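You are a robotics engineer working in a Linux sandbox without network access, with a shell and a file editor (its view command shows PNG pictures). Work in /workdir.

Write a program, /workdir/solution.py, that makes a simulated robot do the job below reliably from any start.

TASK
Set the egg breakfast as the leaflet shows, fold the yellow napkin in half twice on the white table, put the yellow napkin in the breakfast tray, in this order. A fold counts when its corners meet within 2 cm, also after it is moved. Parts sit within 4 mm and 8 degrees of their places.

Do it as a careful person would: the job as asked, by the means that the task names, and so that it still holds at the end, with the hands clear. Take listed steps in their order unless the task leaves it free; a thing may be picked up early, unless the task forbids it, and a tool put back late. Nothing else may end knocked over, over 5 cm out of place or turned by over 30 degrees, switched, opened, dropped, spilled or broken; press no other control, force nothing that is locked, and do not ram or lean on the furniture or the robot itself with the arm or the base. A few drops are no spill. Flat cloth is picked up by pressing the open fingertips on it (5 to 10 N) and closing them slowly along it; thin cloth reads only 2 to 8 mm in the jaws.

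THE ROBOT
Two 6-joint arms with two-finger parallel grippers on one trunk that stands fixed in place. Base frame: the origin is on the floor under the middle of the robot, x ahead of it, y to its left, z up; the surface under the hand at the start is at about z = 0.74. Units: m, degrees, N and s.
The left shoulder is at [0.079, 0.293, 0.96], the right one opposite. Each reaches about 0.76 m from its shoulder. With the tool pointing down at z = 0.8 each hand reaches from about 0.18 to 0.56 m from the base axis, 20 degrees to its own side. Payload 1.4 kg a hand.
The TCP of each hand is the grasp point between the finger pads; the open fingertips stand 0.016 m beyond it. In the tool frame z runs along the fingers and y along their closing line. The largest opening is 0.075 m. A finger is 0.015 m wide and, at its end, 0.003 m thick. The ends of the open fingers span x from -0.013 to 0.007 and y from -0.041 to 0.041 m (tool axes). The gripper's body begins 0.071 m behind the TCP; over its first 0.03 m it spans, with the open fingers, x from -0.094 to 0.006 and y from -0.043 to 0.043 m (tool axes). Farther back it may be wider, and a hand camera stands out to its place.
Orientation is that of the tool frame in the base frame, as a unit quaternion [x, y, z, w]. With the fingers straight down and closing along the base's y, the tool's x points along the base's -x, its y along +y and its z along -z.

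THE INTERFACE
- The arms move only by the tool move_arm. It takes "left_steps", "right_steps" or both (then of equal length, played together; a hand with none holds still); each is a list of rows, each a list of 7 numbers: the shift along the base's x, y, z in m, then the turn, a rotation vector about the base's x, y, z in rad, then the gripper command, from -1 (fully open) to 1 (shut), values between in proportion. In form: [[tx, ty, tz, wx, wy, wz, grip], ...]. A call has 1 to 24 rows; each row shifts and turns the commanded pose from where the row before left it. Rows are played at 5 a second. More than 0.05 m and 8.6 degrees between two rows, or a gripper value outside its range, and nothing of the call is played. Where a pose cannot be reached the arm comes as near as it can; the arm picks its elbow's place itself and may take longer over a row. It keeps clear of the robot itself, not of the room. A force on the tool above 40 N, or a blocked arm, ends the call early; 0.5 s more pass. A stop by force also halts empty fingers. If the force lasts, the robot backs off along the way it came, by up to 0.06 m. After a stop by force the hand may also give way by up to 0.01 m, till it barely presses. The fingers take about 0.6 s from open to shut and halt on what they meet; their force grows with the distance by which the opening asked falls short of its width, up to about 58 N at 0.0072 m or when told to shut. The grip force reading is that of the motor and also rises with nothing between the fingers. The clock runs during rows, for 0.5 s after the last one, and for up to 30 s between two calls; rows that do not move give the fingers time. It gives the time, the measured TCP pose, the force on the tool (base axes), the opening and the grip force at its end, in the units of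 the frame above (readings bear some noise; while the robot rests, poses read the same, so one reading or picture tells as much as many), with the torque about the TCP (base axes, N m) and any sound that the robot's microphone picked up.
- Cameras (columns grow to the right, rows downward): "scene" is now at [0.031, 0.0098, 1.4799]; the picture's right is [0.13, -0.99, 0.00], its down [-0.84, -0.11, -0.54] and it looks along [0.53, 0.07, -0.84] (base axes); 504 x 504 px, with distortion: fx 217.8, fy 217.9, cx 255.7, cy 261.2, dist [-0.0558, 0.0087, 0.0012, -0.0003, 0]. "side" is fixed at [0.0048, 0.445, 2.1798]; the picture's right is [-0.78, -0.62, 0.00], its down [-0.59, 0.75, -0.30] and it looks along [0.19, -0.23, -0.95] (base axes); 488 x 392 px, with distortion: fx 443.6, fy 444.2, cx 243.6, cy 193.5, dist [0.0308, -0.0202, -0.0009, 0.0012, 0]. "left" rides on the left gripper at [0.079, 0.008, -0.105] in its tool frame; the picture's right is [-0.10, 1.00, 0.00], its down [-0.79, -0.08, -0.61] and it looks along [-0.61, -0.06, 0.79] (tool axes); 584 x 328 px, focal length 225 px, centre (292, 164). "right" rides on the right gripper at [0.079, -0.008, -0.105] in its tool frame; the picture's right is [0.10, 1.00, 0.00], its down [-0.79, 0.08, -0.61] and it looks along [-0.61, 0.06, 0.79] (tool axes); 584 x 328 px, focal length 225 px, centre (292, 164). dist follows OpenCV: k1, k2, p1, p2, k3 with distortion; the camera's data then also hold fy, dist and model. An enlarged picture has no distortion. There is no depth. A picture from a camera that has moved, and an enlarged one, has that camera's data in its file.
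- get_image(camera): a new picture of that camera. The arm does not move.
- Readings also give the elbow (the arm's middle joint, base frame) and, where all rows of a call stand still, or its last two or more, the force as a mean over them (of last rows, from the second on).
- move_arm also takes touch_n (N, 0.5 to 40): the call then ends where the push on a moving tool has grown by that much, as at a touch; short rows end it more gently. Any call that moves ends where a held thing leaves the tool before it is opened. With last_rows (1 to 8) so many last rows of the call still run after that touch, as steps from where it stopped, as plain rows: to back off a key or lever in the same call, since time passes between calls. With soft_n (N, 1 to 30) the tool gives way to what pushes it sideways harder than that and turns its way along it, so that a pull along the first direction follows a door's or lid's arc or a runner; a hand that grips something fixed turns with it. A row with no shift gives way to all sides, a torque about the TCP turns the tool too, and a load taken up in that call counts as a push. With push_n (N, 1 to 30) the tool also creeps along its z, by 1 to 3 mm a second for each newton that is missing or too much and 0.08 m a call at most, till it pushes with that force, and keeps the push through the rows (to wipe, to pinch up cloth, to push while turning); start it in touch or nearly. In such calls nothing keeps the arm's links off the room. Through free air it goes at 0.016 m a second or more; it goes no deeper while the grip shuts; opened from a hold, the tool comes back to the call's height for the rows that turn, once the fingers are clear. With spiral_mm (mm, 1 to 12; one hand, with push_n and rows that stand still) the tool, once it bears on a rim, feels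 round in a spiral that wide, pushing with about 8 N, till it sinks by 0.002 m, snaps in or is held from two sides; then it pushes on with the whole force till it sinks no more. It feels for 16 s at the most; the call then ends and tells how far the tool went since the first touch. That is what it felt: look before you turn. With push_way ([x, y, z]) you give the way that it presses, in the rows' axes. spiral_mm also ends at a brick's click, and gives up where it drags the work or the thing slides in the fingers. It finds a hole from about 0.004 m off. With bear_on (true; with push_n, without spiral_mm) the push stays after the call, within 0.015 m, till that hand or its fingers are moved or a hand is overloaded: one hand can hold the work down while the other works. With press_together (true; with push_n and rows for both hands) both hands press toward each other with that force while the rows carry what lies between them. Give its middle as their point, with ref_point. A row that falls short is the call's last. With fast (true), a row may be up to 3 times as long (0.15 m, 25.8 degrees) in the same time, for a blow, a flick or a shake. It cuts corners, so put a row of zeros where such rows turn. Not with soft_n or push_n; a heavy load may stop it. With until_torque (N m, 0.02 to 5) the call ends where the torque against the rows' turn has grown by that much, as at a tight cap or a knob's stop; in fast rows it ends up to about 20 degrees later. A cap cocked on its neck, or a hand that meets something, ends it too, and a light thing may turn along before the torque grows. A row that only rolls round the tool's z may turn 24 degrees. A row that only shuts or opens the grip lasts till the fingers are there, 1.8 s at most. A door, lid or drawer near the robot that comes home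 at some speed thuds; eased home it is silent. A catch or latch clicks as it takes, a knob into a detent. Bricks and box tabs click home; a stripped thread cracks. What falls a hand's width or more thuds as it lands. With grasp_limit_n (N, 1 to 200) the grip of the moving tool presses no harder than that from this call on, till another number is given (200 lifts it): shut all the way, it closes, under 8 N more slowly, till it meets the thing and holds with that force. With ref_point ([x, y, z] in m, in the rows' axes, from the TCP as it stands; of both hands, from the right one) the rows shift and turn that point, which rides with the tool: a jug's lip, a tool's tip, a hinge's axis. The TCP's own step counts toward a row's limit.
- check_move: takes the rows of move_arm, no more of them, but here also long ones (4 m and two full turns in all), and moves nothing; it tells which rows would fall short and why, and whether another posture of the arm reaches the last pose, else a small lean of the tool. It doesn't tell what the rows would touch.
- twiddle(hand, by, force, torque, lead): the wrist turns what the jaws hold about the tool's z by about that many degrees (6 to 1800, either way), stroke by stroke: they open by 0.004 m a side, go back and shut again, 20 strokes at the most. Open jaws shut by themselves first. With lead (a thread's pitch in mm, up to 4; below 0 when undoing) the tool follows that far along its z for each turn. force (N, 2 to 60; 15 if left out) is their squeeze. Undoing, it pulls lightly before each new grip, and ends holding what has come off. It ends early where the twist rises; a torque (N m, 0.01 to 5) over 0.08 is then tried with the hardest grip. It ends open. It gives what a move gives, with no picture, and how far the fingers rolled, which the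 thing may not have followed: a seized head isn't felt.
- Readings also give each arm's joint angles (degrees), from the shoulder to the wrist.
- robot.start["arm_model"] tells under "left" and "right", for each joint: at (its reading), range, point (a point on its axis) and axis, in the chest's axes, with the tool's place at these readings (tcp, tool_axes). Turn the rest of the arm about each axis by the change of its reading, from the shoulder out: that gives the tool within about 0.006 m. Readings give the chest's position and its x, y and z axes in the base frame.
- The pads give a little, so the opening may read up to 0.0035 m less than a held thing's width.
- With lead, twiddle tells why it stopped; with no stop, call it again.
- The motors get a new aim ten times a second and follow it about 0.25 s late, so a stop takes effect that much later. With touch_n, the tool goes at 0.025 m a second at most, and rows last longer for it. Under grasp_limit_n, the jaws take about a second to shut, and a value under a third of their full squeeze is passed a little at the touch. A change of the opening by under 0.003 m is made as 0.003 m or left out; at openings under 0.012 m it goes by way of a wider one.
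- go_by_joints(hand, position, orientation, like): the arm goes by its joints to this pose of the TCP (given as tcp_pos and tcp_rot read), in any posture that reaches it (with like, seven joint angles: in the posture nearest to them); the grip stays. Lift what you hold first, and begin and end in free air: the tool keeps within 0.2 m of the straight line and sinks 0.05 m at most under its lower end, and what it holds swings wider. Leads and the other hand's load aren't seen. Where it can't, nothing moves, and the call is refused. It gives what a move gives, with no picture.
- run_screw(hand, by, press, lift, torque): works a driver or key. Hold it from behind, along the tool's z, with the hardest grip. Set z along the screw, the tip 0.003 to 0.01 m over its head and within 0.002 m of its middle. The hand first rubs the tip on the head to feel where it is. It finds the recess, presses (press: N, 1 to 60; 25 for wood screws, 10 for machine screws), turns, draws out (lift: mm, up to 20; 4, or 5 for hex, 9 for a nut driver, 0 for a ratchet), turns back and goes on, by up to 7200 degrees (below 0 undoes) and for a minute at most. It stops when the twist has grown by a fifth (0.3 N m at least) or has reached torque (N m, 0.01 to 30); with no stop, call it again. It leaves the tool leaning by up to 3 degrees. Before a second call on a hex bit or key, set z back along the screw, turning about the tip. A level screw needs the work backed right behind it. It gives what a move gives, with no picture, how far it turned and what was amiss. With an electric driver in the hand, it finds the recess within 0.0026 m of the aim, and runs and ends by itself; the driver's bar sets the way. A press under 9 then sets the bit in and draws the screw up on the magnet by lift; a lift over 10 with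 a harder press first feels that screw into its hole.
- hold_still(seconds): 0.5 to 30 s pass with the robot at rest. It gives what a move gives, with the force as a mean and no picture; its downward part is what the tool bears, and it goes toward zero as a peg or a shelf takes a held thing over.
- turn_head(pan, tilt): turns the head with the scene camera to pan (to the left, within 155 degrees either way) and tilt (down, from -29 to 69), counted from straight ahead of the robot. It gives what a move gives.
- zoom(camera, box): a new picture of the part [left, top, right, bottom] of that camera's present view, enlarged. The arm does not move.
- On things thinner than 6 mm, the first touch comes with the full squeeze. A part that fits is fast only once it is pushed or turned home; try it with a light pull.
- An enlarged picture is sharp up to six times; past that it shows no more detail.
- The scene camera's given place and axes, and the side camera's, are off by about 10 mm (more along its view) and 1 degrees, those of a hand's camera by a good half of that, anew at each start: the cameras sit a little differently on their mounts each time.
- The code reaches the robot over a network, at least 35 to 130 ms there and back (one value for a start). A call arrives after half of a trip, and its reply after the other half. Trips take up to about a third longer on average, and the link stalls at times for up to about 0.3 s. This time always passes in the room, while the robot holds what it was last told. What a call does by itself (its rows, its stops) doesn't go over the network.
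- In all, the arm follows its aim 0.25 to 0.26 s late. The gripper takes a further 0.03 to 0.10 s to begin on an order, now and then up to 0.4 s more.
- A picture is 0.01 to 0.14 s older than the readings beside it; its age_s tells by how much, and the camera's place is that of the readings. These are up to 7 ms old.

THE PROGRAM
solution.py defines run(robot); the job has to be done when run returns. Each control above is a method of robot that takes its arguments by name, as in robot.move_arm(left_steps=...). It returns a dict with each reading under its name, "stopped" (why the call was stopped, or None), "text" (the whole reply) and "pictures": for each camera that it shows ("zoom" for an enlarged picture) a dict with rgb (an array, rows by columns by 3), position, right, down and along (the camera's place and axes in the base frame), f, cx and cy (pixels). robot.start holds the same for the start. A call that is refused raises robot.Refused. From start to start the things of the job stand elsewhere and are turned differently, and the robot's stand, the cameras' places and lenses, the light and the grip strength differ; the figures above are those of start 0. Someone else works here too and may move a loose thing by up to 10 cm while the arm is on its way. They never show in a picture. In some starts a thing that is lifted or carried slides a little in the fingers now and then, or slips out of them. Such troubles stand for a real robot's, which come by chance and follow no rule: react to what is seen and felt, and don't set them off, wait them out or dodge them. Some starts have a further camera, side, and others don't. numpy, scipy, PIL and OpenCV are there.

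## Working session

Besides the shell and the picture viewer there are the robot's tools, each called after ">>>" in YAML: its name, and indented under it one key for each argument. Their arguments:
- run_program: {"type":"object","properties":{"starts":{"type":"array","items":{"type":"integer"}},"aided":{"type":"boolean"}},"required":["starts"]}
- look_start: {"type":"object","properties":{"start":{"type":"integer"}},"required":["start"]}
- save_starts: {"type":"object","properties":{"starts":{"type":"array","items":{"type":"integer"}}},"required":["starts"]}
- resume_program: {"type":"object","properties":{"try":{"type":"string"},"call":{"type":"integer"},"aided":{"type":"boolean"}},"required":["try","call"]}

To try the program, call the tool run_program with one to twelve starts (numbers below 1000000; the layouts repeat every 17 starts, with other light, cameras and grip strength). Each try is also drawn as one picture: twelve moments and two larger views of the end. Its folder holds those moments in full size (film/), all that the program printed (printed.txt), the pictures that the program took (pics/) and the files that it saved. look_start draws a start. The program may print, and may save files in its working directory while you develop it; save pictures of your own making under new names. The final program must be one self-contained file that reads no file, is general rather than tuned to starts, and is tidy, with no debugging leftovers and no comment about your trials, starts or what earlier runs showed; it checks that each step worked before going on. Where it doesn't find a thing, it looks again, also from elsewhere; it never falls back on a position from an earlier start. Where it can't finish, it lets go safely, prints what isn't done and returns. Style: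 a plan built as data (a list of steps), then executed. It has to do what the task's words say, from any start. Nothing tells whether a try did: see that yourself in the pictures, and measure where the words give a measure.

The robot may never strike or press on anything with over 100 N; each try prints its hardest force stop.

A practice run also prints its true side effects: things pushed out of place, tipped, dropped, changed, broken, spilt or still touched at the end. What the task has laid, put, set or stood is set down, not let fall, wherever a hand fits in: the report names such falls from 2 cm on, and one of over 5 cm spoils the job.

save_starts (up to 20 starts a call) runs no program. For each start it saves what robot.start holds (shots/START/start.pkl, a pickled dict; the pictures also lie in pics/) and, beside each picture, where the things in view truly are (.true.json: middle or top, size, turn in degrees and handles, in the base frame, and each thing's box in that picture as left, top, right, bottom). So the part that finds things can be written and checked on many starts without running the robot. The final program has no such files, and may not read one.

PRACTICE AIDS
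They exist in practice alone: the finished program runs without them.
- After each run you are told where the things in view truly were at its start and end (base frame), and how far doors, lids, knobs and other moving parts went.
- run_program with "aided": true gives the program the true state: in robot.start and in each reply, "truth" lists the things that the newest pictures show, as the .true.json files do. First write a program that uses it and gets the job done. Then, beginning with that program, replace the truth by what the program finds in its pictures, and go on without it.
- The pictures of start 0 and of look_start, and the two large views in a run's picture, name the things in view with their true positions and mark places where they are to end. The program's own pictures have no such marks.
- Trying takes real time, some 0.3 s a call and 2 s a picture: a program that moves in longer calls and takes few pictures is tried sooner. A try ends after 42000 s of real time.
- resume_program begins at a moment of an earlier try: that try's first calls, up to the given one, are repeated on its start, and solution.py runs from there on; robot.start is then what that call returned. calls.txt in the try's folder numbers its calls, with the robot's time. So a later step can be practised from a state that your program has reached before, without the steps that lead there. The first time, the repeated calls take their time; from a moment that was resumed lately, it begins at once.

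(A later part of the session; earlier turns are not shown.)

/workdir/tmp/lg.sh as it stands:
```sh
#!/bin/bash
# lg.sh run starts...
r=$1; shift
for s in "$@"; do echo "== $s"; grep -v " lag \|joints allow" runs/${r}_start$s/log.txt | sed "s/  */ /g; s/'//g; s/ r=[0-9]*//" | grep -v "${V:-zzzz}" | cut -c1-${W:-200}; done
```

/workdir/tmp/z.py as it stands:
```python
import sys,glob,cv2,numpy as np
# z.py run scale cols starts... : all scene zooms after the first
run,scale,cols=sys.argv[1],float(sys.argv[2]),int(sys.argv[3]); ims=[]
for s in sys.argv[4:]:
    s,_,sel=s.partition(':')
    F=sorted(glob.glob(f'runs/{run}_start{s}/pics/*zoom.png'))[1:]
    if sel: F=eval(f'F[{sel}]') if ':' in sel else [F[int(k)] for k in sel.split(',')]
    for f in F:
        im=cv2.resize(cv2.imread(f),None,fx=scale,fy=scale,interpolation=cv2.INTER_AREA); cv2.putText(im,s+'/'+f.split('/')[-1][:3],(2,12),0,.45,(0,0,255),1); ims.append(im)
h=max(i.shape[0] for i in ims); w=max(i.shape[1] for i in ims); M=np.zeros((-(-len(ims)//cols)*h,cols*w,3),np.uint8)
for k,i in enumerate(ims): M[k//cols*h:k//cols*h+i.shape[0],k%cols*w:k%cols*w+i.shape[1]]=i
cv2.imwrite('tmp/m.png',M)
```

>>> run_program:
  starts: [0,4,6,9,10,13,14,8,2,16]
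  aided: true

```text
start 0: the program ran to its end; ended at 32 s after 14 calls; force stops 0; side effects: et napkin is still touched; picture: runs/017_start0/film.png
truly, at the start (base frame, m): breakfast tray middle [0.46, -0.02, 0.751], turned -96.0 degrees; egg cup middle [0.412, -0.222, 0.765], turned -91.0 degrees; brown boiled egg middle [0.511, -0.377, 0.768], turned -163.0 degrees; egg cup middle [0.43, -0.41, 0.761], turned 118.0 degrees; white boiled egg middle [0.487, -0.223, 0.776], turned -91.0 degrees; salt shaker middle [0.562, -0.225, 0.772], turned -91.0 degrees; pepper shaker middle [0.561, -0.292, 0.772], turned -91.0 degrees; wooden egg spoon middle [0.331, -0.255, 0.756], turned -91.0 degrees; yellow napkin middle [0.44, 0.292, 0.742], its own corners [[0.619, 0.116, 0.74], [0.619, 0.469, 0.74], [0.259, 0.466, 0.74], [0.259, 0.116, 0.74]], 100% lying open; white table top [0.596, -0.19, 0.74], turned 90.0 degrees; breakfast tray top [0.403, -0.014, 0.746], turned -96.0 degrees; egg cup tray middle [0.436, -0.257, 0.748], turned -91.0 degrees
truly, at the end (base frame, m): breakfast tray middle [0.466, -0.013, 0.751], turned -99.0 degrees; egg cup middle [0.412, -0.222, 0.765], turned -91.0 degrees; brown boiled egg middle [0.511, -0.377, 0.768], turned -163.0 degrees; egg cup middle [0.43, -0.41, 0.761], turned 118.0 degrees; white boiled egg middle [0.487, -0.223, 0.776], turned -91.0 degrees; salt shaker middle [0.562, -0.225, 0.772], turned -91.0 degrees; pepper shaker middle [0.561, -0.292, 0.772], turned -91.0 degrees; wooden egg spoon middle [0.331, -0.255, 0.756], turned -91.0 degrees; yellow napkin middle [0.485, 0.339, 0.742], its own corners [[0.606, 0.157, 0.74], [0.68, 0.487, 0.74], [0.326, 0.481, 0.74], [0.306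, 0.194, 0.74]], 81% lying open; white table top [0.596, -0.19, 0.74], turned 90.0 degrees; breakfast tray top [0.409, -0.004, 0.746], turned -99.0 degrees
Traceback (most recent call last):
  File "solution.py", line 885, in run
    try: fn(rec)
         ~~^^^^^
  File "solution.py", line 1213, in run
    Q=bring(c,L,outline(now(),0),max(x,min(now()[2,0],x+.03)),-95,0); c.shots('brought'); eyes(c,[L],0)
  File "solution.py", line 1163, in bring
    c.body.robot.say('plan',f'J{J:.1f} turn {turn/DEG:.0f} {w/DEG:.0f} bulge {b}',mm(path[0]-Q[0]),mm(path[0]),mm(path[-1])); drag(c,a,path)
                                                                                                                              ~~~~^^^^^^^^^^
  File "solution.py", line 1153, in drag
    a.push=np.zeros(3); U=shifted(T,a.pose[:3,3]-T[:3,3]); body.move({a:[shifted(U,z*Z) for z in (.001,.004,.01,.025,.045,.06)]},free=False)
                                                           ~~~~~~~~~^^^^^^^^^^^^^^^^^^^^^^^^^^^^^^^^^^^^^^^^^^^^^^^^^^^^^^^^^^^^^^^^^^^^^^^^
  File "solution.py", line 646, in move
    raise Trouble(f'the {arm.side} arm cannot reach there')
<run_path>.Trouble: the left arm cannot reach there

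start 4: the program ran to its end; ended at 71 s after 44 calls; force stops 0; side effects: none; picture: runs/017_start4/film.png
truly, at the start (base frame, m): breakfast tray middle [0.393, -0.063, 0.751], turned -92.0 degrees; egg cup middle [0.384, -0.296, 0.765], turned 29.0 degrees; brown boiled egg middle [0.45, -0.438, 0.768], turned 110.0 degrees; egg cup middle [0.37, -0.423, 0.761], turned -35.0 degrees; white boiled egg middle [0.461, -0.27, 0.776], turned -89.0 degrees; salt shaker middle [0.536, -0.268, 0.772], turned -89.0 degrees; pepper shaker middle [0.537, -0.336, 0.772], turned -89.0 degrees; wooden egg spoon middle [0.306, -0.308, 0.756], turned -89.0 degrees; yellow napkin middle [0.409, 0.259, 0.742], its own corners [[0.607, 0.104, 0.74], [0.567, 0.456, 0.74], [0.21, 0.412, 0.74], [0.249, 0.064, 0.74]], 100% lying open; white table top [0.546, -0.24, 0.74], turned 90.0 degrees; breakfast tray top [0.336, -0.061, 0.746], turned -92.0 degrees; egg cup tray middle [0.411, -0.305, 0.748], turned -89.0 degrees
truly, at the end (base frame, m): breakfast tray middle [0.393, -0.063, 0.751], turned -92.0 degrees; egg cup middle [0.384, -0.296, 0.765], turned 29.0 degrees; brown boiled egg middle [0.45, -0.438, 0.768], turned 110.0 degrees; egg cup middle [0.37, -0.423, 0.761], turned -35.0 degrees; white boiled egg middle [0.461, -0.27, 0.776], turned -89.0 degrees; salt shaker middle [0.536, -0.268, 0.772], turned -89.0 degrees; pepper shaker middle [0.537, -0.336, 0.772], turned -89.0 degrees; wooden egg spoon middle [0.306, -0.308, 0.756], turned -89.0 degrees; yellow napkin middle [0.429, 0.201, 0.746], its own corners [[0.619, 0.102, 0.74], [0.602, 0.27, 0.74], [0.298, 0.108, 0.758], [0.26, 0.075, 0.74]], 57% lying open; white table top [0.546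, -0.24, 0.74], turned 90.0 degrees; breakfast tray top [0.336, -0.061, 0.746], turned -92.0 degrees

start 6: the program ran to its end; ended at 82 s after 45 calls; force stops 0; side effects: none; picture: runs/017_start6/film.png
truly, at the start (base frame, m): breakfast tray middle [0.467, -0.162, 0.751], turned -89.0 degrees; egg cup middle [0.482, -0.537, 0.761], turned -26.0 degrees; brown boiled egg middle [0.508, -0.444, 0.776], turned -90.0 degrees; egg cup middle [0.407, -0.39, 0.765], turned 98.0 degrees; white boiled egg middle [0.407, -0.529, 0.768], turned 108.0 degrees; salt shaker middle [0.583, -0.376, 0.772], turned -90.0 degrees; pepper shaker middle [0.583, -0.444, 0.772], turned -90.0 degrees; wooden egg spoon middle [0.353, -0.41, 0.756], turned -90.0 degrees; yellow napkin middle [0.442, 0.173, 0.742], its own corners [[0.633, 0.011, 0.74], [0.608, 0.363, 0.74], [0.25, 0.334, 0.74], [0.274, -0.014, 0.74]], 100% lying open; white table top [0.596, -0.34, 0.74], turned 90.0 degrees; breakfast tray top [0.409, -0.162, 0.746], turned -89.0 degrees; egg cup tray middle [0.458, -0.41, 0.748], turned -90.0 degrees
truly, at the end (base frame, m): breakfast tray middle [0.467, -0.162, 0.751], turned -89.0 degrees; egg cup middle [0.482, -0.537, 0.761], turned -26.0 degrees; brown boiled egg middle [0.508, -0.444, 0.776], turned -90.0 degrees; egg cup middle [0.407, -0.39, 0.765], turned 98.0 degrees; white boiled egg middle [0.407, -0.529, 0.768], turned 108.0 degrees; salt shaker middle [0.583, -0.376, 0.772], turned -90.0 degrees; pepper shaker middle [0.583, -0.444, 0.772], turned -90.0 degrees; wooden egg spoon middle [0.353, -0.41, 0.756], turned -90.0 degrees; yellow napkin middle [0.454, 0.121, 0.747], its own corners [[0.593, -0.04, 0.74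], [0.627, 0.164, 0.74], [0.299, 0.069, 0.756], [0.25, 0.07, 0.74]], 56% lying open; white table top [0.596, -0.34, 0.74], turned 90.0 degrees; breakfast tray top [0.409, -0.162, 0.746], turned -89.0 degrees; egg cup tray middle [0.458, -0.41, 0.748], turned -90.0 degrees

start 9: the program ran to its end; ended at 71 s after 44 calls; force stops 0; side effects: none; picture: runs/017_start9/film.png
truly, at the start (base frame, m): breakfast tray middle [0.526, -0.123, 0.751], turned -92.0 degrees; egg cup middle [0.513, -0.317, 0.765], turned -172.0 degrees; brown boiled egg middle [0.451, -0.481, 0.768], turned -64.0 degrees; egg cup middle [0.496, -0.393, 0.765], turned -89.0 degrees; white boiled egg middle [0.549, -0.484, 0.768], turned -4.0 degrees; salt shaker middle [0.645, -0.323, 0.772], turned -89.0 degrees; pepper shaker middle [0.646, -0.391, 0.772], turned -89.0 degrees; wooden egg spoon middle [0.416, -0.36, 0.756], turned -89.0 degrees; yellow napkin middle [0.529, 0.217, 0.742], its own corners [[0.695, 0.029, 0.74], [0.72, 0.382, 0.74], [0.361, 0.403, 0.74], [0.336, 0.055, 0.74]], 100% lying open; white table top [0.646, -0.29, 0.74], turned 90.0 degrees; breakfast tray top [0.469, -0.121, 0.746], turned -92.0 degrees; egg cup tray middle [0.521, -0.359, 0.748], turned -89.0 degrees
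truly, at the end (base frame, m): breakfast tray middle [0.526, -0.123, 0.751], turned -92.0 degrees; egg cup middle [0.513, -0.317, 0.765], turned -172.0 degrees; brown boiled egg middle [0.451, -0.481, 0.768], turned -64.0 degrees; egg cup middle [0.496, -0.393, 0.765], turned -89.0 degrees; white boiled egg middle [0.549, -0.484, 0.768], turned -4.0 degrees; salt shaker middle [0.645, -0.323, 0.772], turned -89.0 degrees; pepper shaker middle [0.646, -0.391, 0.772], turned -89.0 degrees; wooden egg spoon middle [0.416, -0.36, 0.756], turned -89.0 degrees; yellow napkin middle [0.493, 0.155, 0.746], its own corners [[0.681, 0.066, 0.74], [0.677, 0.156, 0.743], [0.338, 0.074, 0.761], [0.322, 0.043, 0.74]], 51% lying open; white table top [0.646, -0.29, 0.74], turned 90.0 degrees; breakfast tray top [0.469, -0.121, 0.746], turned -92.0 degrees

start 10: the program ran to its end; ended at 75 s after 44 calls; force stops 0; side effects: none; picture: runs/017_start10/film.png
truly, at the start (base frame, m): breakfast tray middle [0.525, -0.217, 0.751], turned -93.0 degrees; egg cup middle [0.482, -0.416, 0.765], turned -89.0 degrees; brown boiled egg middle [0.56, -0.586, 0.768], turned 35.0 degrees; egg cup middle [0.452, -0.602, 0.761], turned 121.0 degrees; white boiled egg middle [0.512, -0.474, 0.772], turned -4.0 degrees; salt shaker middle [0.632, -0.412, 0.772], turned -89.0 degrees; pepper shaker middle [0.634, -0.48, 0.772], turned -89.0 degrees; wooden egg spoon middle [0.403, -0.453, 0.756], turned -89.0 degrees; yellow napkin middle [0.523, 0.124, 0.742], its own corners [[0.702, -0.053, 0.74], [0.703, 0.3, 0.74], [0.343, 0.298, 0.74], [0.342, -0.052, 0.74]], 100% lying open; white table top [0.646, -0.39, 0.74], turned 90.0 degrees; breakfast tray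 top [0.467, -0.214, 0.746], turned -93.0 degrees; egg cup tray middle [0.508, -0.449, 0.748], turned -89.0 degrees
truly, at the end (base frame, m): breakfast tray middle [0.525, -0.217, 0.751], turned -93.0 degrees; egg cup middle [0.482, -0.416, 0.765], turned -89.0 degrees; brown boiled egg middle [0.56, -0.586, 0.768], turned 35.0 degrees; egg cup middle [0.452, -0.602, 0.761], turned 121.0 degrees; white boiled egg middle [0.512, -0.474, 0.772], turned -4.0 degrees; salt shaker middle [0.632, -0.412, 0.772], turned -89.0 degrees; pepper shaker middle [0.634, -0.48, 0.772], turned -89.0 degrees; wooden egg spoon middle [0.403, -0.453, 0.756], turned -89.0 degrees; yellow napkin middle [0.495, 0.061, 0.745], its own corners [[0.669, -0.045, 0.74], [0.676, 0.061, 0.742], [0.333, -0.024, 0.747], [0.31, -0.029, 0.74]], 53% lying open; white table top [0.646, -0.39, 0.74], turned 90.0 degrees; breakfast tray top [0.467, -0.214, 0.746], turned -93.0 degrees

start 13: the program ran to its end; ended at 33 s after 15 calls; force stops 0; side effects: et napkin is still touched; picture: runs/017_start13/film.png
truly, at the start (base frame, m): breakfast tray middle [0.41, -0.108, 0.751], turned 92.0 degrees; egg cup middle [0.356, -0.319, 0.765], turned -115.0 degrees; brown boiled egg middle [0.384, -0.514, 0.768], turned 157.0 degrees; egg cup middle [0.456, -0.465, 0.761], turned 6.0 degrees; white boiled egg middle [0.454, -0.322, 0.776], turned -92.0 degrees; salt shaker middle [0.529, -0.324, 0.772], turned -92.0 degrees; pepper shaker middle [0.527, -0.392, 0.772], turned -92.0 degrees; wooden egg spoon middle [0.298, -0.351, 0.756], turned -92.0 degrees; yellow napkin middle [0.421, 0.199, 0.742], its own corners [[0.6, 0.023, 0.74], [0.601, 0.376, 0.74],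 [0.24, 0.373, 0.74], [0.24, 0.024, 0.74]], 100% lying open; white table top [0.546, -0.29, 0.74], turned 90.0 degrees; breakfast tray top [0.467, -0.106, 0.746], turned 92.0 degrees; egg cup tray middle [0.403, -0.354, 0.748], turned -92.0 degrees; leaflet middle [0.738, -0.011, 0.873], turned -99.0 degrees
truly, at the end (base frame, m): breakfast tray middle [0.41, -0.108, 0.751], turned 92.0 degrees; egg cup middle [0.356, -0.319, 0.765], turned -115.0 degrees; brown boiled egg middle [0.384, -0.514, 0.768], turned 157.0 degrees; egg cup middle [0.456, -0.465, 0.761], turned 6.0 degrees; white boiled egg middle [0.454, -0.322, 0.776], turned -92.0 degrees; salt shaker middle [0.529, -0.324, 0.772], turned -92.0 degrees; pepper shaker middle [0.527, -0.392, 0.772], turned -92.0 degrees; wooden egg spoon middle [0.298, -0.351, 0.756], turned -92.0 degrees; yellow napkin middle [0.494, 0.253, 0.741], its own corners [[0.654, 0.058, 0.74], [0.688, 0.417, 0.74], [0.329, 0.443, 0.736], [0.298, 0.091, 0.74]], 100% lying open; white table top [0.546, -0.29, 0.74], turned 90.0 degrees; breakfast tray top [0.467, -0.106, 0.746], turned 92.0 degrees; leaflet middle [0.738, -0.011, 0.873], turned -99.0 degrees; egg cup tray middle [0.403, -0.354, 0.748], turned -92.0 degrees
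Traceback (most recent call last):
  File "solution.py", line 885, in run
    try: fn(rec)
         ~~^^^^^
  File "solution.py", line 1213, in run
    Q=bring(c,L,outline(now(),0),max(x,min(now()[2,0],x+.03)),-95,0); c.shots('brought'); eyes(c,[L],0)
  File "solution.py", line 1163, in bring
    c.body.robot.say('plan',f'J{J:.1f} turn {turn/DEG:.0f} {w/DEG:.0f} bulge {b}',mm(path[0]-Q[0]),mm(path[0]),mm(path[-1])); drag(c,a,path)
                                                                                                                              ~~~~^^^^^^^^^^
  File "solution.py", line 1153, in drag
    a.push=np.zeros(3); U=shifted(T,a.pose[:3,3]-T[:3,3]); body.move({a:[shifted(U,z*Z) for z in (.001,.004,.01,.025,.045,.06)]},free=False)
                                                           ~~~~~~~~~^^^^^^^^^^^^^^^^^^^^^^^^^^^^^^^^^^^^^^^^^^^^^^^^^^^^^^^^^^^^^^^^^^^^^^^^
  File "solution.py", line 646, in move
    raise Trouble(f'the {arm.side} arm cannot reach there')
<run_path>.Trouble: the left arm cannot reach there

start 14: the program ran to its end; ended at 73 s after 45 calls; force stops 0; side effects: none; picture: runs/017_start14/film.png
truly, at the start (base frame, m): breakfast tray middle [0.477, -0.071, 0.751], turned 92.0 degrees; egg cup middle [0.405, -0.352, 0.765], turned 90.0 degrees; brown boiled egg middle [0.398, -0.307, 0.765], turned 53.0 degrees; egg cup middle [0.5, -0.441, 0.761], turned 12.0 degrees; white boiled egg middle [0.428, -0.456, 0.768], turned -26.0 degrees; salt shaker middle [0.583, -0.276, 0.772], turned -90.0 degrees; pepper shaker middle [0.583, -0.344, 0.772], turned -90.0 degrees; wooden egg spoon middle [0.353, -0.311, 0.756], turned -90.0 degrees; yellow napkin middle [0.471, 0.249, 0.742], its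 own corners [[0.65, 0.073, 0.74], [0.651, 0.426, 0.74], [0.29, 0.423, 0.74], [0.29, 0.074, 0.74]], 100% lying open; white table top [0.596, -0.24, 0.74], turned 90.0 degrees; breakfast tray top [0.535, -0.069, 0.746], turned 92.0 degrees; egg cup tray middle [0.458, -0.31, 0.748], turned -90.0 degrees
truly, at the end (base frame, m): breakfast tray middle [0.477, -0.071, 0.751], turned 92.0 degrees; egg cup middle [0.405, -0.352, 0.765], turned 90.0 degrees; brown boiled egg middle [0.398, -0.307, 0.765], turned 53.0 degrees; egg cup middle [0.5, -0.441, 0.761], turned 12.0 degrees; white boiled egg middle [0.428, -0.456, 0.768], turned -26.0 degrees; salt shaker middle [0.583, -0.276, 0.772], turned -90.0 degrees; pepper shaker middle [0.583, -0.344, 0.772], turned -90.0 degrees; wooden egg spoon middle [0.353, -0.311, 0.756], turned -90.0 degrees; yellow napkin middle [0.399, 0.249, 0.745], its own corners [[0.57, 0.13, 0.74], [0.578, 0.242, 0.744], [0.253, 0.184, 0.767], [0.218, 0.167, 0.724]], 51% lying open; white table top [0.596, -0.24, 0.74], turned 90.0 degrees; breakfast tray top [0.535, -0.069, 0.746], turned 92.0 degrees

start 8: the program ran to its end; ended at 63 s after 41 calls; force stops 0; side effects: none; picture: runs/017_start8/film.png
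truly, at the start (base frame, m): breakfast tray middle [0.491, -0.028, 0.751], turned -93.0 degrees; egg cup middle [0.416, -0.246, 0.765], turned -81.0 degrees; brown boiled egg middle [0.512, -0.378, 0.763], turned 29.0 degrees; egg cup middle [0.426, -0.313, 0.765], turned -81.0 degrees; white boiled egg middle [0.49, -0.234, 0.776], turned -81.0 degrees; salt shaker middle [0.564, -0.223, 0.772], turned -81.0 degrees; pepper shaker middle [0.574, -0.29, 0.772], turned -81.0 degrees; wooden egg spoon middle [0.342, -0.292, 0.756], turned -81.0 degrees; yellow napkin middle [0.48, 0.325, 0.742], its own corners [[0.667, 0.157, 0.74], [0.651, 0.511, 0.74], [0.292, 0.491, 0.74], [0.307, 0.142, 0.74]], 100% lying open; white table top [0.596, -0.19, 0.74], turned 90.0 degrees; breakfast tray top [0.434, -0.024, 0.746], turned -93.0 degrees; egg cup tray middle [0.445, -0.276, 0.748], turned -81.0 degrees
truly, at the end (base frame, m): breakfast tray middle [0.491, -0.028, 0.751], turned -93.0 degrees; egg cup middle [0.416, -0.246, 0.765], turned -81.0 degrees; brown boiled egg middle [0.512, -0.378, 0.763], turned 29.0 degrees; egg cup middle [0.426, -0.313, 0.765], turned -81.0 degrees; white boiled egg middle [0.49, -0.234, 0.776], turned -81.0 degrees; salt shaker middle [0.564, -0.223, 0.772], turned -81.0 degrees; pepper shaker middle [0.574, -0.29, 0.772], turned -81.0 degrees; wooden egg spoon middle [0.342, -0.292, 0.756], turned -81.0 degrees; yellow napkin middle [0.456, 0.27, 0.746], its own corners [[0.626, 0.148, 0.74], [0.634, 0.284, 0.769], [0.294, 0.199, 0.755], [0.268, 0.186, 0.74]], 52% lying open; white table top [0.596, -0.19, 0.74], turned 90.0 degrees; breakfast tray top [0.434, -0.024, 0.746], turned -93.0 degrees
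Traceback (most recent call last):
  File "solution.py", line 885, in run
    try: fn(rec)
         ~~^^^^^
  File "solution.py", line 1215, in run
    take(c,L,Q[0],heading(Q[2]-Q[0])/DEG); e=cone(c,L,Q[0],lambda:Q[1] if FAKE else now()[3],*V); let(c,L,e); c.park(L); c.shots('FOLD 1')
                                                                                                  ~~~^^^^^^^
  File "solution.py", line 1191, in let
    follow(c,{a:[solve(c,a,apply(T,END)+by,T[:3,:3],(15,15,15),opening) for by in (.02*back+.008*way,.04*back+.015*Z+.012*way,.05*back+.07*Z)]},.05,'let go',rest=2); eyes(c,[a],0)
    ~~~~~~^^^^^^^^^^^^^^^^^^^^^^^^^^^^^^^^^^^^^^^^^^^^^^^^^^^^^^^^^^^^^^^^^^^^^^^^^^^^^^^^^^^^^^^^^^^^^^^^^^^^^^^^^^^^^^^^^^^^^^^^^^^^^^^^^^^^^^^^^^^^^^^^^^^^^^^^^^
  File "solution.py", line 1050, in follow
    r=c.body.move(paths,openings,free=False,rest=rest)
  File "solution.py", line 648, in move
    reply = self.play(aims, openings, **options)
  File "solution.py", line 638, in play
    raise Trouble('an arm came too near the robot itself')
<run_path>.Trouble: an arm came too near the robot itself

start 2: the program ran to its end; ended at 48 s after 27 calls; force stops 0; side effects: none; picture: runs/017_start2/film.png
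truly, at the start (base frame, m): breakfast tray middle [0.522, -0.155, 0.751], turned -84.0 degrees; egg cup middle [0.528, -0.554, 0.761], turned 168.0 degrees; brown boiled egg middle [0.538, -0.445, 0.776], turned -94.0 degrees; egg cup middle [0.465, -0.41, 0.765], turned 130.0 degrees; white boiled egg middle [0.542, -0.377, 0.776], turned -94.0 degrees; salt shaker middle [0.617, -0.382, 0.772], turned -94.0 degrees; pepper shaker middle [0.613, -0.45, 0.772], turned -94.0 degrees; wooden egg spoon middle [0.385, -0.401, 0.756], turned -94.0 degrees; yellow napkin middle [0.515, 0.129, 0.742], its own corners [[0.693, -0.049, 0.74], [0.696, 0.305, 0.74], [0.336, 0.304, 0.74], [0.333, -0.045, 0.74]], 100% lying open; white table top [0.646, -0.34, 0.74], turned 90.0 degrees; breakfast tray top [0.465, -0.162, 0.746], turned -84.0 degrees; egg cup tray middle [0.49, -0.407, 0.748], turned -94.0 degrees
truly, at the end (base frame, m): breakfast tray middle [0.504, -0.137, 0.751], turned -77.0 degrees; egg cup middle [0.528, -0.554, 0.761], turned 168.0 degrees; brown boiled egg middle [0.538, -0.445, 0.776], turned -94.0 degrees; egg cup middle [0.465, -0.41, 0.765], turned 130.0 degrees; white boiled egg middle [0.542, -0.377, 0.776], turned -94.0 degrees; salt shaker middle [0.617, -0.382, 0.772], turned -94.0 degrees; pepper shaker middle [0.613, -0.45, 0.772], turned -94.0 degrees; wooden egg spoon middle [0.385, -0.401, 0.756], turned -94.0 degrees; yellow napkin middle [0.52, 0.185, 0.742], its own corners [[0.654, -0.003, 0.74], [0.7, 0.305, 0.74], [0.356, 0.356, 0.74], [0.359, 0.052, 0.74]], 76% lying open; white table top [0.646, -0.34, 0.74], turned 90.0 degrees; breakfast tray top [0.448, -0.15, 0.746], turned -77.0 degrees
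Traceback (most recent call last):
  File "solution.py", line 885, in run
    try: fn(rec)
         ~~^^^^^
  File "solution.py", line 1215, in run
    take(c,L,Q[0],heading(Q[2]-Q[0])/DEG); e=cone(c,L,Q[0],lambda:Q[1] if FAKE else now()[3],*V); let(c,L,e); c.park(L); c.shots('FOLD 1')
    ~~~~^^^^^^^^^^^^^^^^^^^^^^^^^^^^^^^^^
  File "solution.py", line 1172, in take
    if a.gap<.3*MM or a.gap>12*MM: raise Trouble('no grip')
                                   ^^^^^^^^^^^^^^^^^^^^^^^^
<run_path>.Trouble: no grip

start 16: the program ran to its end; ended at 76 s after 46 calls; force stops 0; side effects: none; picture: runs/017_start16/film.png
truly, at the start (base frame, m): breakfast tray middle [0.495, -0.242, 0.751], turned -92.0 degrees; egg cup middle [0.439, -0.506, 0.765], turned 89.0 degrees; brown boiled egg middle [0.508, -0.494, 0.776], turned -90.0 degrees; egg cup middle [0.478, -0.614, 0.761], turned 131.0 degrees; white boiled egg middle [0.508, -0.426, 0.776], turned -90.0 degrees; salt shaker middle [0.583, -0.426, 0.772], turned -90.0 degrees; pepper shaker middle [0.583, -0.494, 0.772], turned -90.0 degrees; wooden egg spoon middle [0.353, -0.461, 0.756], turned -90.0 degrees; yellow napkin middle [0.473, 0.112, 0.742], its own corners [[0.623, -0.089, 0.74], [0.678, 0.26, 0.74], [0.321, 0.312, 0.74], [0.267, -0.033, 0.74]], 100% lying open; white table top [0.596, -0.39, 0.74], turned 90.0 degrees; breakfast tray top [0.437, -0.24, 0.746], turned -92.0 degrees; egg cup tray middle [0.458, -0.46, 0.748], turned -90.0 degrees
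truly, at the end (base frame, m): breakfast tray middle [0.495, -0.242, 0.751], turned -92.0 degrees; egg cup middle [0.439, -0.506, 0.765], turned 89.0 degrees; brown boiled egg middle [0.508, -0.494, 0.776], turned -90.0 degrees; egg cup middle [0.478, -0.614, 0.761], turned 131.0 degrees; white boiled egg middle [0.508, -0.426, 0.776], turned -90.0 degrees; salt shaker middle [0.583, -0.426, 0.772], turned -90.0 degrees; pepper shaker middle [0.583, -0.494, 0.772], turned -90.0 degrees; wooden egg spoon middle [0.353, -0.461, 0.756], turned -90.0 degrees; yellow napkin middle [0.473, 0.067, 0.746], its own corners [[0.652, -0.048, 0.74], [0.655, 0.08, 0.743], [0.317, -0.009, 0.774], [0.292, -0.036, 0.74]], 55% lying open; white table top [0.596, -0.39, 0.74], turned 90.0 degrees; breakfast tray top [0.437, -0.24, 0.746], turned -92.0 degrees; egg cup tray middle [0.458, -0.46, 0.748], turned -90.0 degrees
```

```bash
cd /workdir
W=200 tmp/lg.sh 017 4 9 14 8 | cut -c1-190; python3 tmp/z.py 017 .55 7 4 9 10 14 16
```

```text
== 4
[0 t=0] variant (50, 0.1, 0.025, 110, 0.008)
[10 t=20] plan J0.2 turn -11 -12 bulge 0 [220.7 -83.6 0. ] [430.7 328.4 740. ] [519.1 365.4 740. ]
[16 t=34] dragged [l h0 p90 x[0, 0, 0] m46 g160 c87 a480 J0] z19.5 F13.5 g0.0 [z21.5 F9.0 g0.0] touch 3.5 wanted [88.5 37. ] got [98.9 38.4]
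[18 t=36] brought [[650, 101, 0], [687, 459, 0], [328, 487, -1], [292, 142, 0]] 0.759
[24 t=46] scooped m18 g57 [(z34.0 F-5.9 g60.3, [-5, 10, -11], [l h-50 p25 x[0, 0, 0] m26 g61 c52 a480 J0])]
[26 t=48] taken [l h-50 p25 x[0, 0, 0] m26 g61 c52 a480 J0] z20.5 F2.9 g1.7 tip-corner [ 18.7 -22.9 14.8]
[27 t=48] cone along 19.8 inward 21.5 yaw -6
[28 t=52] arc 6 m26 g61 [(z118.8 F0.7 g1.7, [-1, -2, -1], [l h-14 p48 x[0, 0, 0] m26 g89 c132 a480 J0])]
[29 t=52] arc 6 [[649, 98, 0], [682, 455, 8], [398, 308, 130], [293, 147, 0]] 0.87
[30 t=55] arc 9 m17 g46 [(z86.2 F1.1 g1.7, [-3, 0, -4], [l h11 p42 x[0, 0, 0] m17 g46 c94 a420 J0])]
[31 t=55] arc 9 [[650, 100, 0], [686, 293, 0], [359, 204, 96], [292, 145, 0]] 0.837
[33 t=57] arc 11 m16 g12 [(z45.0 F0.9 g1.7, [-1, -1, -1], [l h20 p52 x[1, 12, 3] m25 g12 c78 a360 J0])]
[34 t=57] arc 11 [[647, 106, 0], [648, 276, 0], [322, 168, 55], [287, 116, 0]] 32:[-35, -52, -55] 0.795
[36 t=59] arc 12 m28 g8 [(z42.3 F2.2 g1.7, [-2, -1, -2], [l h39 p66 x[4, 29, 4] m43 g12 c65 a337 J1])]
[37 t=59] arc 12 [[620, 102, 0], [603, 269, 0], [300, 131, 53], [261, 77, 0]] 32:[-39, -54, -53] 0.793
[41 t=65] let go m31 g13 [(z157.6 F-3.6 g21.6, [-2, -1, -2], [l h39 p66 x[0, 0, 0] m31 g110 c130 a326 J0])]
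[44 t=71] FOLD 1 [[619, 102, 0], [602, 270, 0], [298, 108, 18], [260, 75, 0]] 32:[-38, -33, -18] 0.774
== 9
[0 t=0] variant (65, 0.1, 0.012, 110, 0.004)
[10 t=21] plan J0.0 turn -1 -1 bulge 0 [146.2 -58.6 0. ] [507.2 344.4 740. ] [506.1 380.8 740. ]
[16 t=33] dragged [l h0 p90 x[0, 0, 0] m30 g236 c87 a480 J0] z17.9 F10.9 g0.0 [z18.3 F9.5 g0.0] touch 2.0 wanted [-1. 36.5] got [-1.3 39.9]
[18 t=35] brought [[697, 61, 0], [719, 419, 0], [359, 440, -4], [337, 82, 0]] 0.746
[23 t=43] scooped m20 g45 [(z31.1 F-3.6 g60.5, [-5, 12, -11], [l h-48 p25 x[0, 0, 0] m21 g53 c79 a480 J0])]
[25 t=46] taken [l h-48 p25 x[0, 0, 0] m21 g53 c79 a480 J0] z14.7 F3.1 g1.4 tip-corner [ 20.6 -19.4 11.9]
[26 t=46] cone along 18.0 inward 21.9 yaw -4
[27 t=51] arc 6 m22 g55 [(z142.0 F-1.0 g1.4, [-2, 1, 1], [l h-12 p48 x[0, 0, 0] m29 g105 c154 a480 J0])]
[28 t=51] arc 6 [[692, 69, 0], [690, 419, 28], [403, 260, 145], [332, 89, 0]] 0.885
[29 t=53] arc 9 m28 g65 [(z101.9 F2.1 g1.4, [-2, 1, -3], [l h12 p42 x[0, 0, 0] m31 g65 c119 a379 J0])]
[30 t=53] arc 9 [[692, 70, 0], [708, 224, 1], [379, 154, 102], [332, 87, 0]] 0.842
[32 t=56] arc 11 m31 g33 [(z44.8 F4.0 g1.4, [0, 2, -3], [l h14 p41 x[0, 0, 0] m32 g33 c80 a305 J0])]
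[33 t=56] arc 11 [[688, 69, 0], [692, 186, 6], [350, 112, 44], [328, 71, 0]] 01:[-4, -117, -6] 32:[-22, -41, -44] 0.784
[35 t=58] arc 12 m32 g13 [(z28.7 F4.6 g1.4, [6, 1, 5], [l h14 p41 x[0, 0, 0] m34 g13 c56 a268 J0])]
[36 t=58] arc 12 [[684, 68, 0], [680, 161, 3], [339, 88, 29], [324, 45, 0]] 01:[4, -93, -3] 32:[-15, -43, -29] 0.773
[40 t=64] let go m35 g7 [(z127.5 F-0.1 g21.3, [-1, 2, 1], [l h15 p41 x[0, 1, 0] m41 g13 c109 a237 J0])]
[44 t=70] FOLD 1 [[681, 66, 0], [677, 156, 3], [338, 74, 21], [322, 43, 0]] 01:[4, -90, -3] 32:[-16, -31, -21] 0.774
== 14
[0 t=0] variant (50, 0.03, 0.012, 95, 0.004)
[10 t=21] plan J0.0 turn -5 -5 bulge 0 [170. -78.6 0. ] [460. 344.4 740. ] [482.2 398.4 740. ]
[16 t=34] dragged [l h0 p90 x[0, 0, 0] m40 g189 c87 a480 J0] z11.9 F10.1 g0.0 [z11.7 F9.3 g0.0] touch -4.1 wanted [22.2 54. ] got [22.1 60.3]
[18 t=36] brought [[659, 113, 0], [675, 472, 0], [315, 486, -1], [300, 129, 0]] 0.747
[25 t=47] scooped m22 g44 [(z20.3 F-2.6 g60.7, [-10, 29, -15], [l h-47 p25 x[0, 0, 0] m25 g48 c70 a480 J0])]
[27 t=49] taken [l h-47 p25 x[0, 0, 0] m25 g48 c70 a480 J0] z6.2 F0.5 g1.7 tip-corner [ 18.1 -16.7 0.3]
[28 t=49] cone along 13.7 inward 21.2 yaw -9
[29 t=53] arc 6 m18 g49 [(z107.9 F-0.8 g1.7, [1, 0, 2], [l h-23 p41 x[0, 0, 0] m18 g58 c104 a480 J0])]
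[30 t=53] arc 6 [[625, 148, 0], [636, 488, 31], [369, 316, 90], [267, 192, 0]] 0.834
[31 t=56] arc 9 m7 g21 [(z76.6 F2.3 g1.7, [-1, -1, -2], [l h-4 p47 x[-1, 9, 0] m7 g21 c97 a471 J0])]
[32 t=56] arc 9 [[625, 148, 0], [644, 319, 0], [327, 244, 59], [267, 189, 0]] 32:[-60, -55, -59] 0.799
[34 t=59] arc 11 m7 g10 [(z34.7 F2.4 g1.7, [-2, 0, -2], [l h-2 p71 x[5, 33, 7] m22 g12 c103 a444 J2])]
[35 t=59] arc 11 [[606, 140, 0], [614, 254, 7], [293, 223, 41], [248, 178, 0]] 01:[-8, -114, -7] 32:[-45, -45, -41] 0.781
[37 t=61] arc 12 m24 g10 [(z23.9 F4.1 g1.7, [1, 1, 2], [l h43 p87 x[6, 50, 8] m32 g12 c92 a427 J4])]
[38 t=61] arc 12 [[570, 130, 0], [577, 241, 4], [267, 209, 43], [219, 167, -16]] 01:[-7, -111, -4] 32:[-48, -42, -59] 0.783
[42 t=67] let go m32 g14 [(z141.8 F-2.9 g21.5, [-3, 1, 0], [l h43 p87 x[0, 0, 0] m34 g70 c166 a413 J0])]
[45 t=72] FOLD 1 [[570, 130, 0], [578, 242, 4], [253, 184, 27], [218, 167, -16]] 01:[-8, -112, -4] 32:[-35, -17, -43] 0.767
== 8
[0 t=0] variant (42, 0.1, 0.012, 120, -0.006)
[10 t=20] plan J0.0 turn -7 -8 bulge 0 [112. -43.8 0. ] [404. 447.2 740. ] [425.2 483.7 740. ]
[16 t=33] dragged [l h0 p90 x[0, 0, 0] m42 g136 c87 a480 J0] z24.5 F13.5 g0.0 [z25.8 F9.2 g0.0] touch 8.5 wanted [21.2 36.5] got [29.5 44.9]
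[18 t=35] brought [[652, 160, 0], [684, 518, 0], [330, 548, -13], [294, 194, 0]] 0.746
[24 t=45] scooped m15 g93 [(z49.5 F-3.0 g59.8, [0, 2, 0], [l h-43 p27 x[-3, -6, 0] m24 g99 c69 a480 J0])]
[26 t=47] taken [l h-43 p27 x[-3, -6, 0] m24 g99 c69 a480 J0] z27.0 F3.0 g1.6 tip-corner [ 21.7 -26.6 32.6]
[27 t=47] cone along 24.2 inward 24.2 yaw -6
[28 t=52] arc 6 m27 g94 [(z116.4 F0.0 g1.6, [4, 1, 2], [l h-5 p43 x[0, 0, 0] m28 g102 c112 a480 J0])]
[29 t=52] arc 6 [[646, 149, 0], [687, 505, 0], [428, 362, 129], [293, 219, 0]] 0.869
[30 t=54] arc 9 m12 g61 [(z85.3 F4.9 g1.6, [0, -1, -1], [l h14 p33 x[0, 0, 0] m12 g61 c75 a443 J0])]
[31 t=54] arc 9 [[646, 149, 0], [692, 381, 0], [383, 245, 95], [293, 219, 0]] 0.835
[33 t=57] arc 11 m8 g12 [(z43.6 F3.8 g1.6, [0, -1, -2], [l h17 p39 x[3, 7, 4] m9 g12 c71 a398 J0])]
[34 t=57] arc 11 [[642, 149, 0], [664, 328, 37], [332, 229, 52], [287, 211, 0]] 32:[-45, -18, -52] 0.792
[36 t=59] arc 12 m9 g-8 [(z26.0 F-0.4 g1.6, [0, -1, -2], [l h36 p26 x[-19, 4, -19] m18 g10 c42 a321 J3])]
[37 t=59] arc 12 [[626, 148, 0], [633, 284, 31], [293, 208, 31], [268, 186, 0]] 32:[-25, -22, -31] 0.776
[41 t=63] !! move_arm left hand out of reach, approached as far as the arm can: row 7 (row 7: the arm would meet the robots body; short by 0.004 m and 2.0 degrees)
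```

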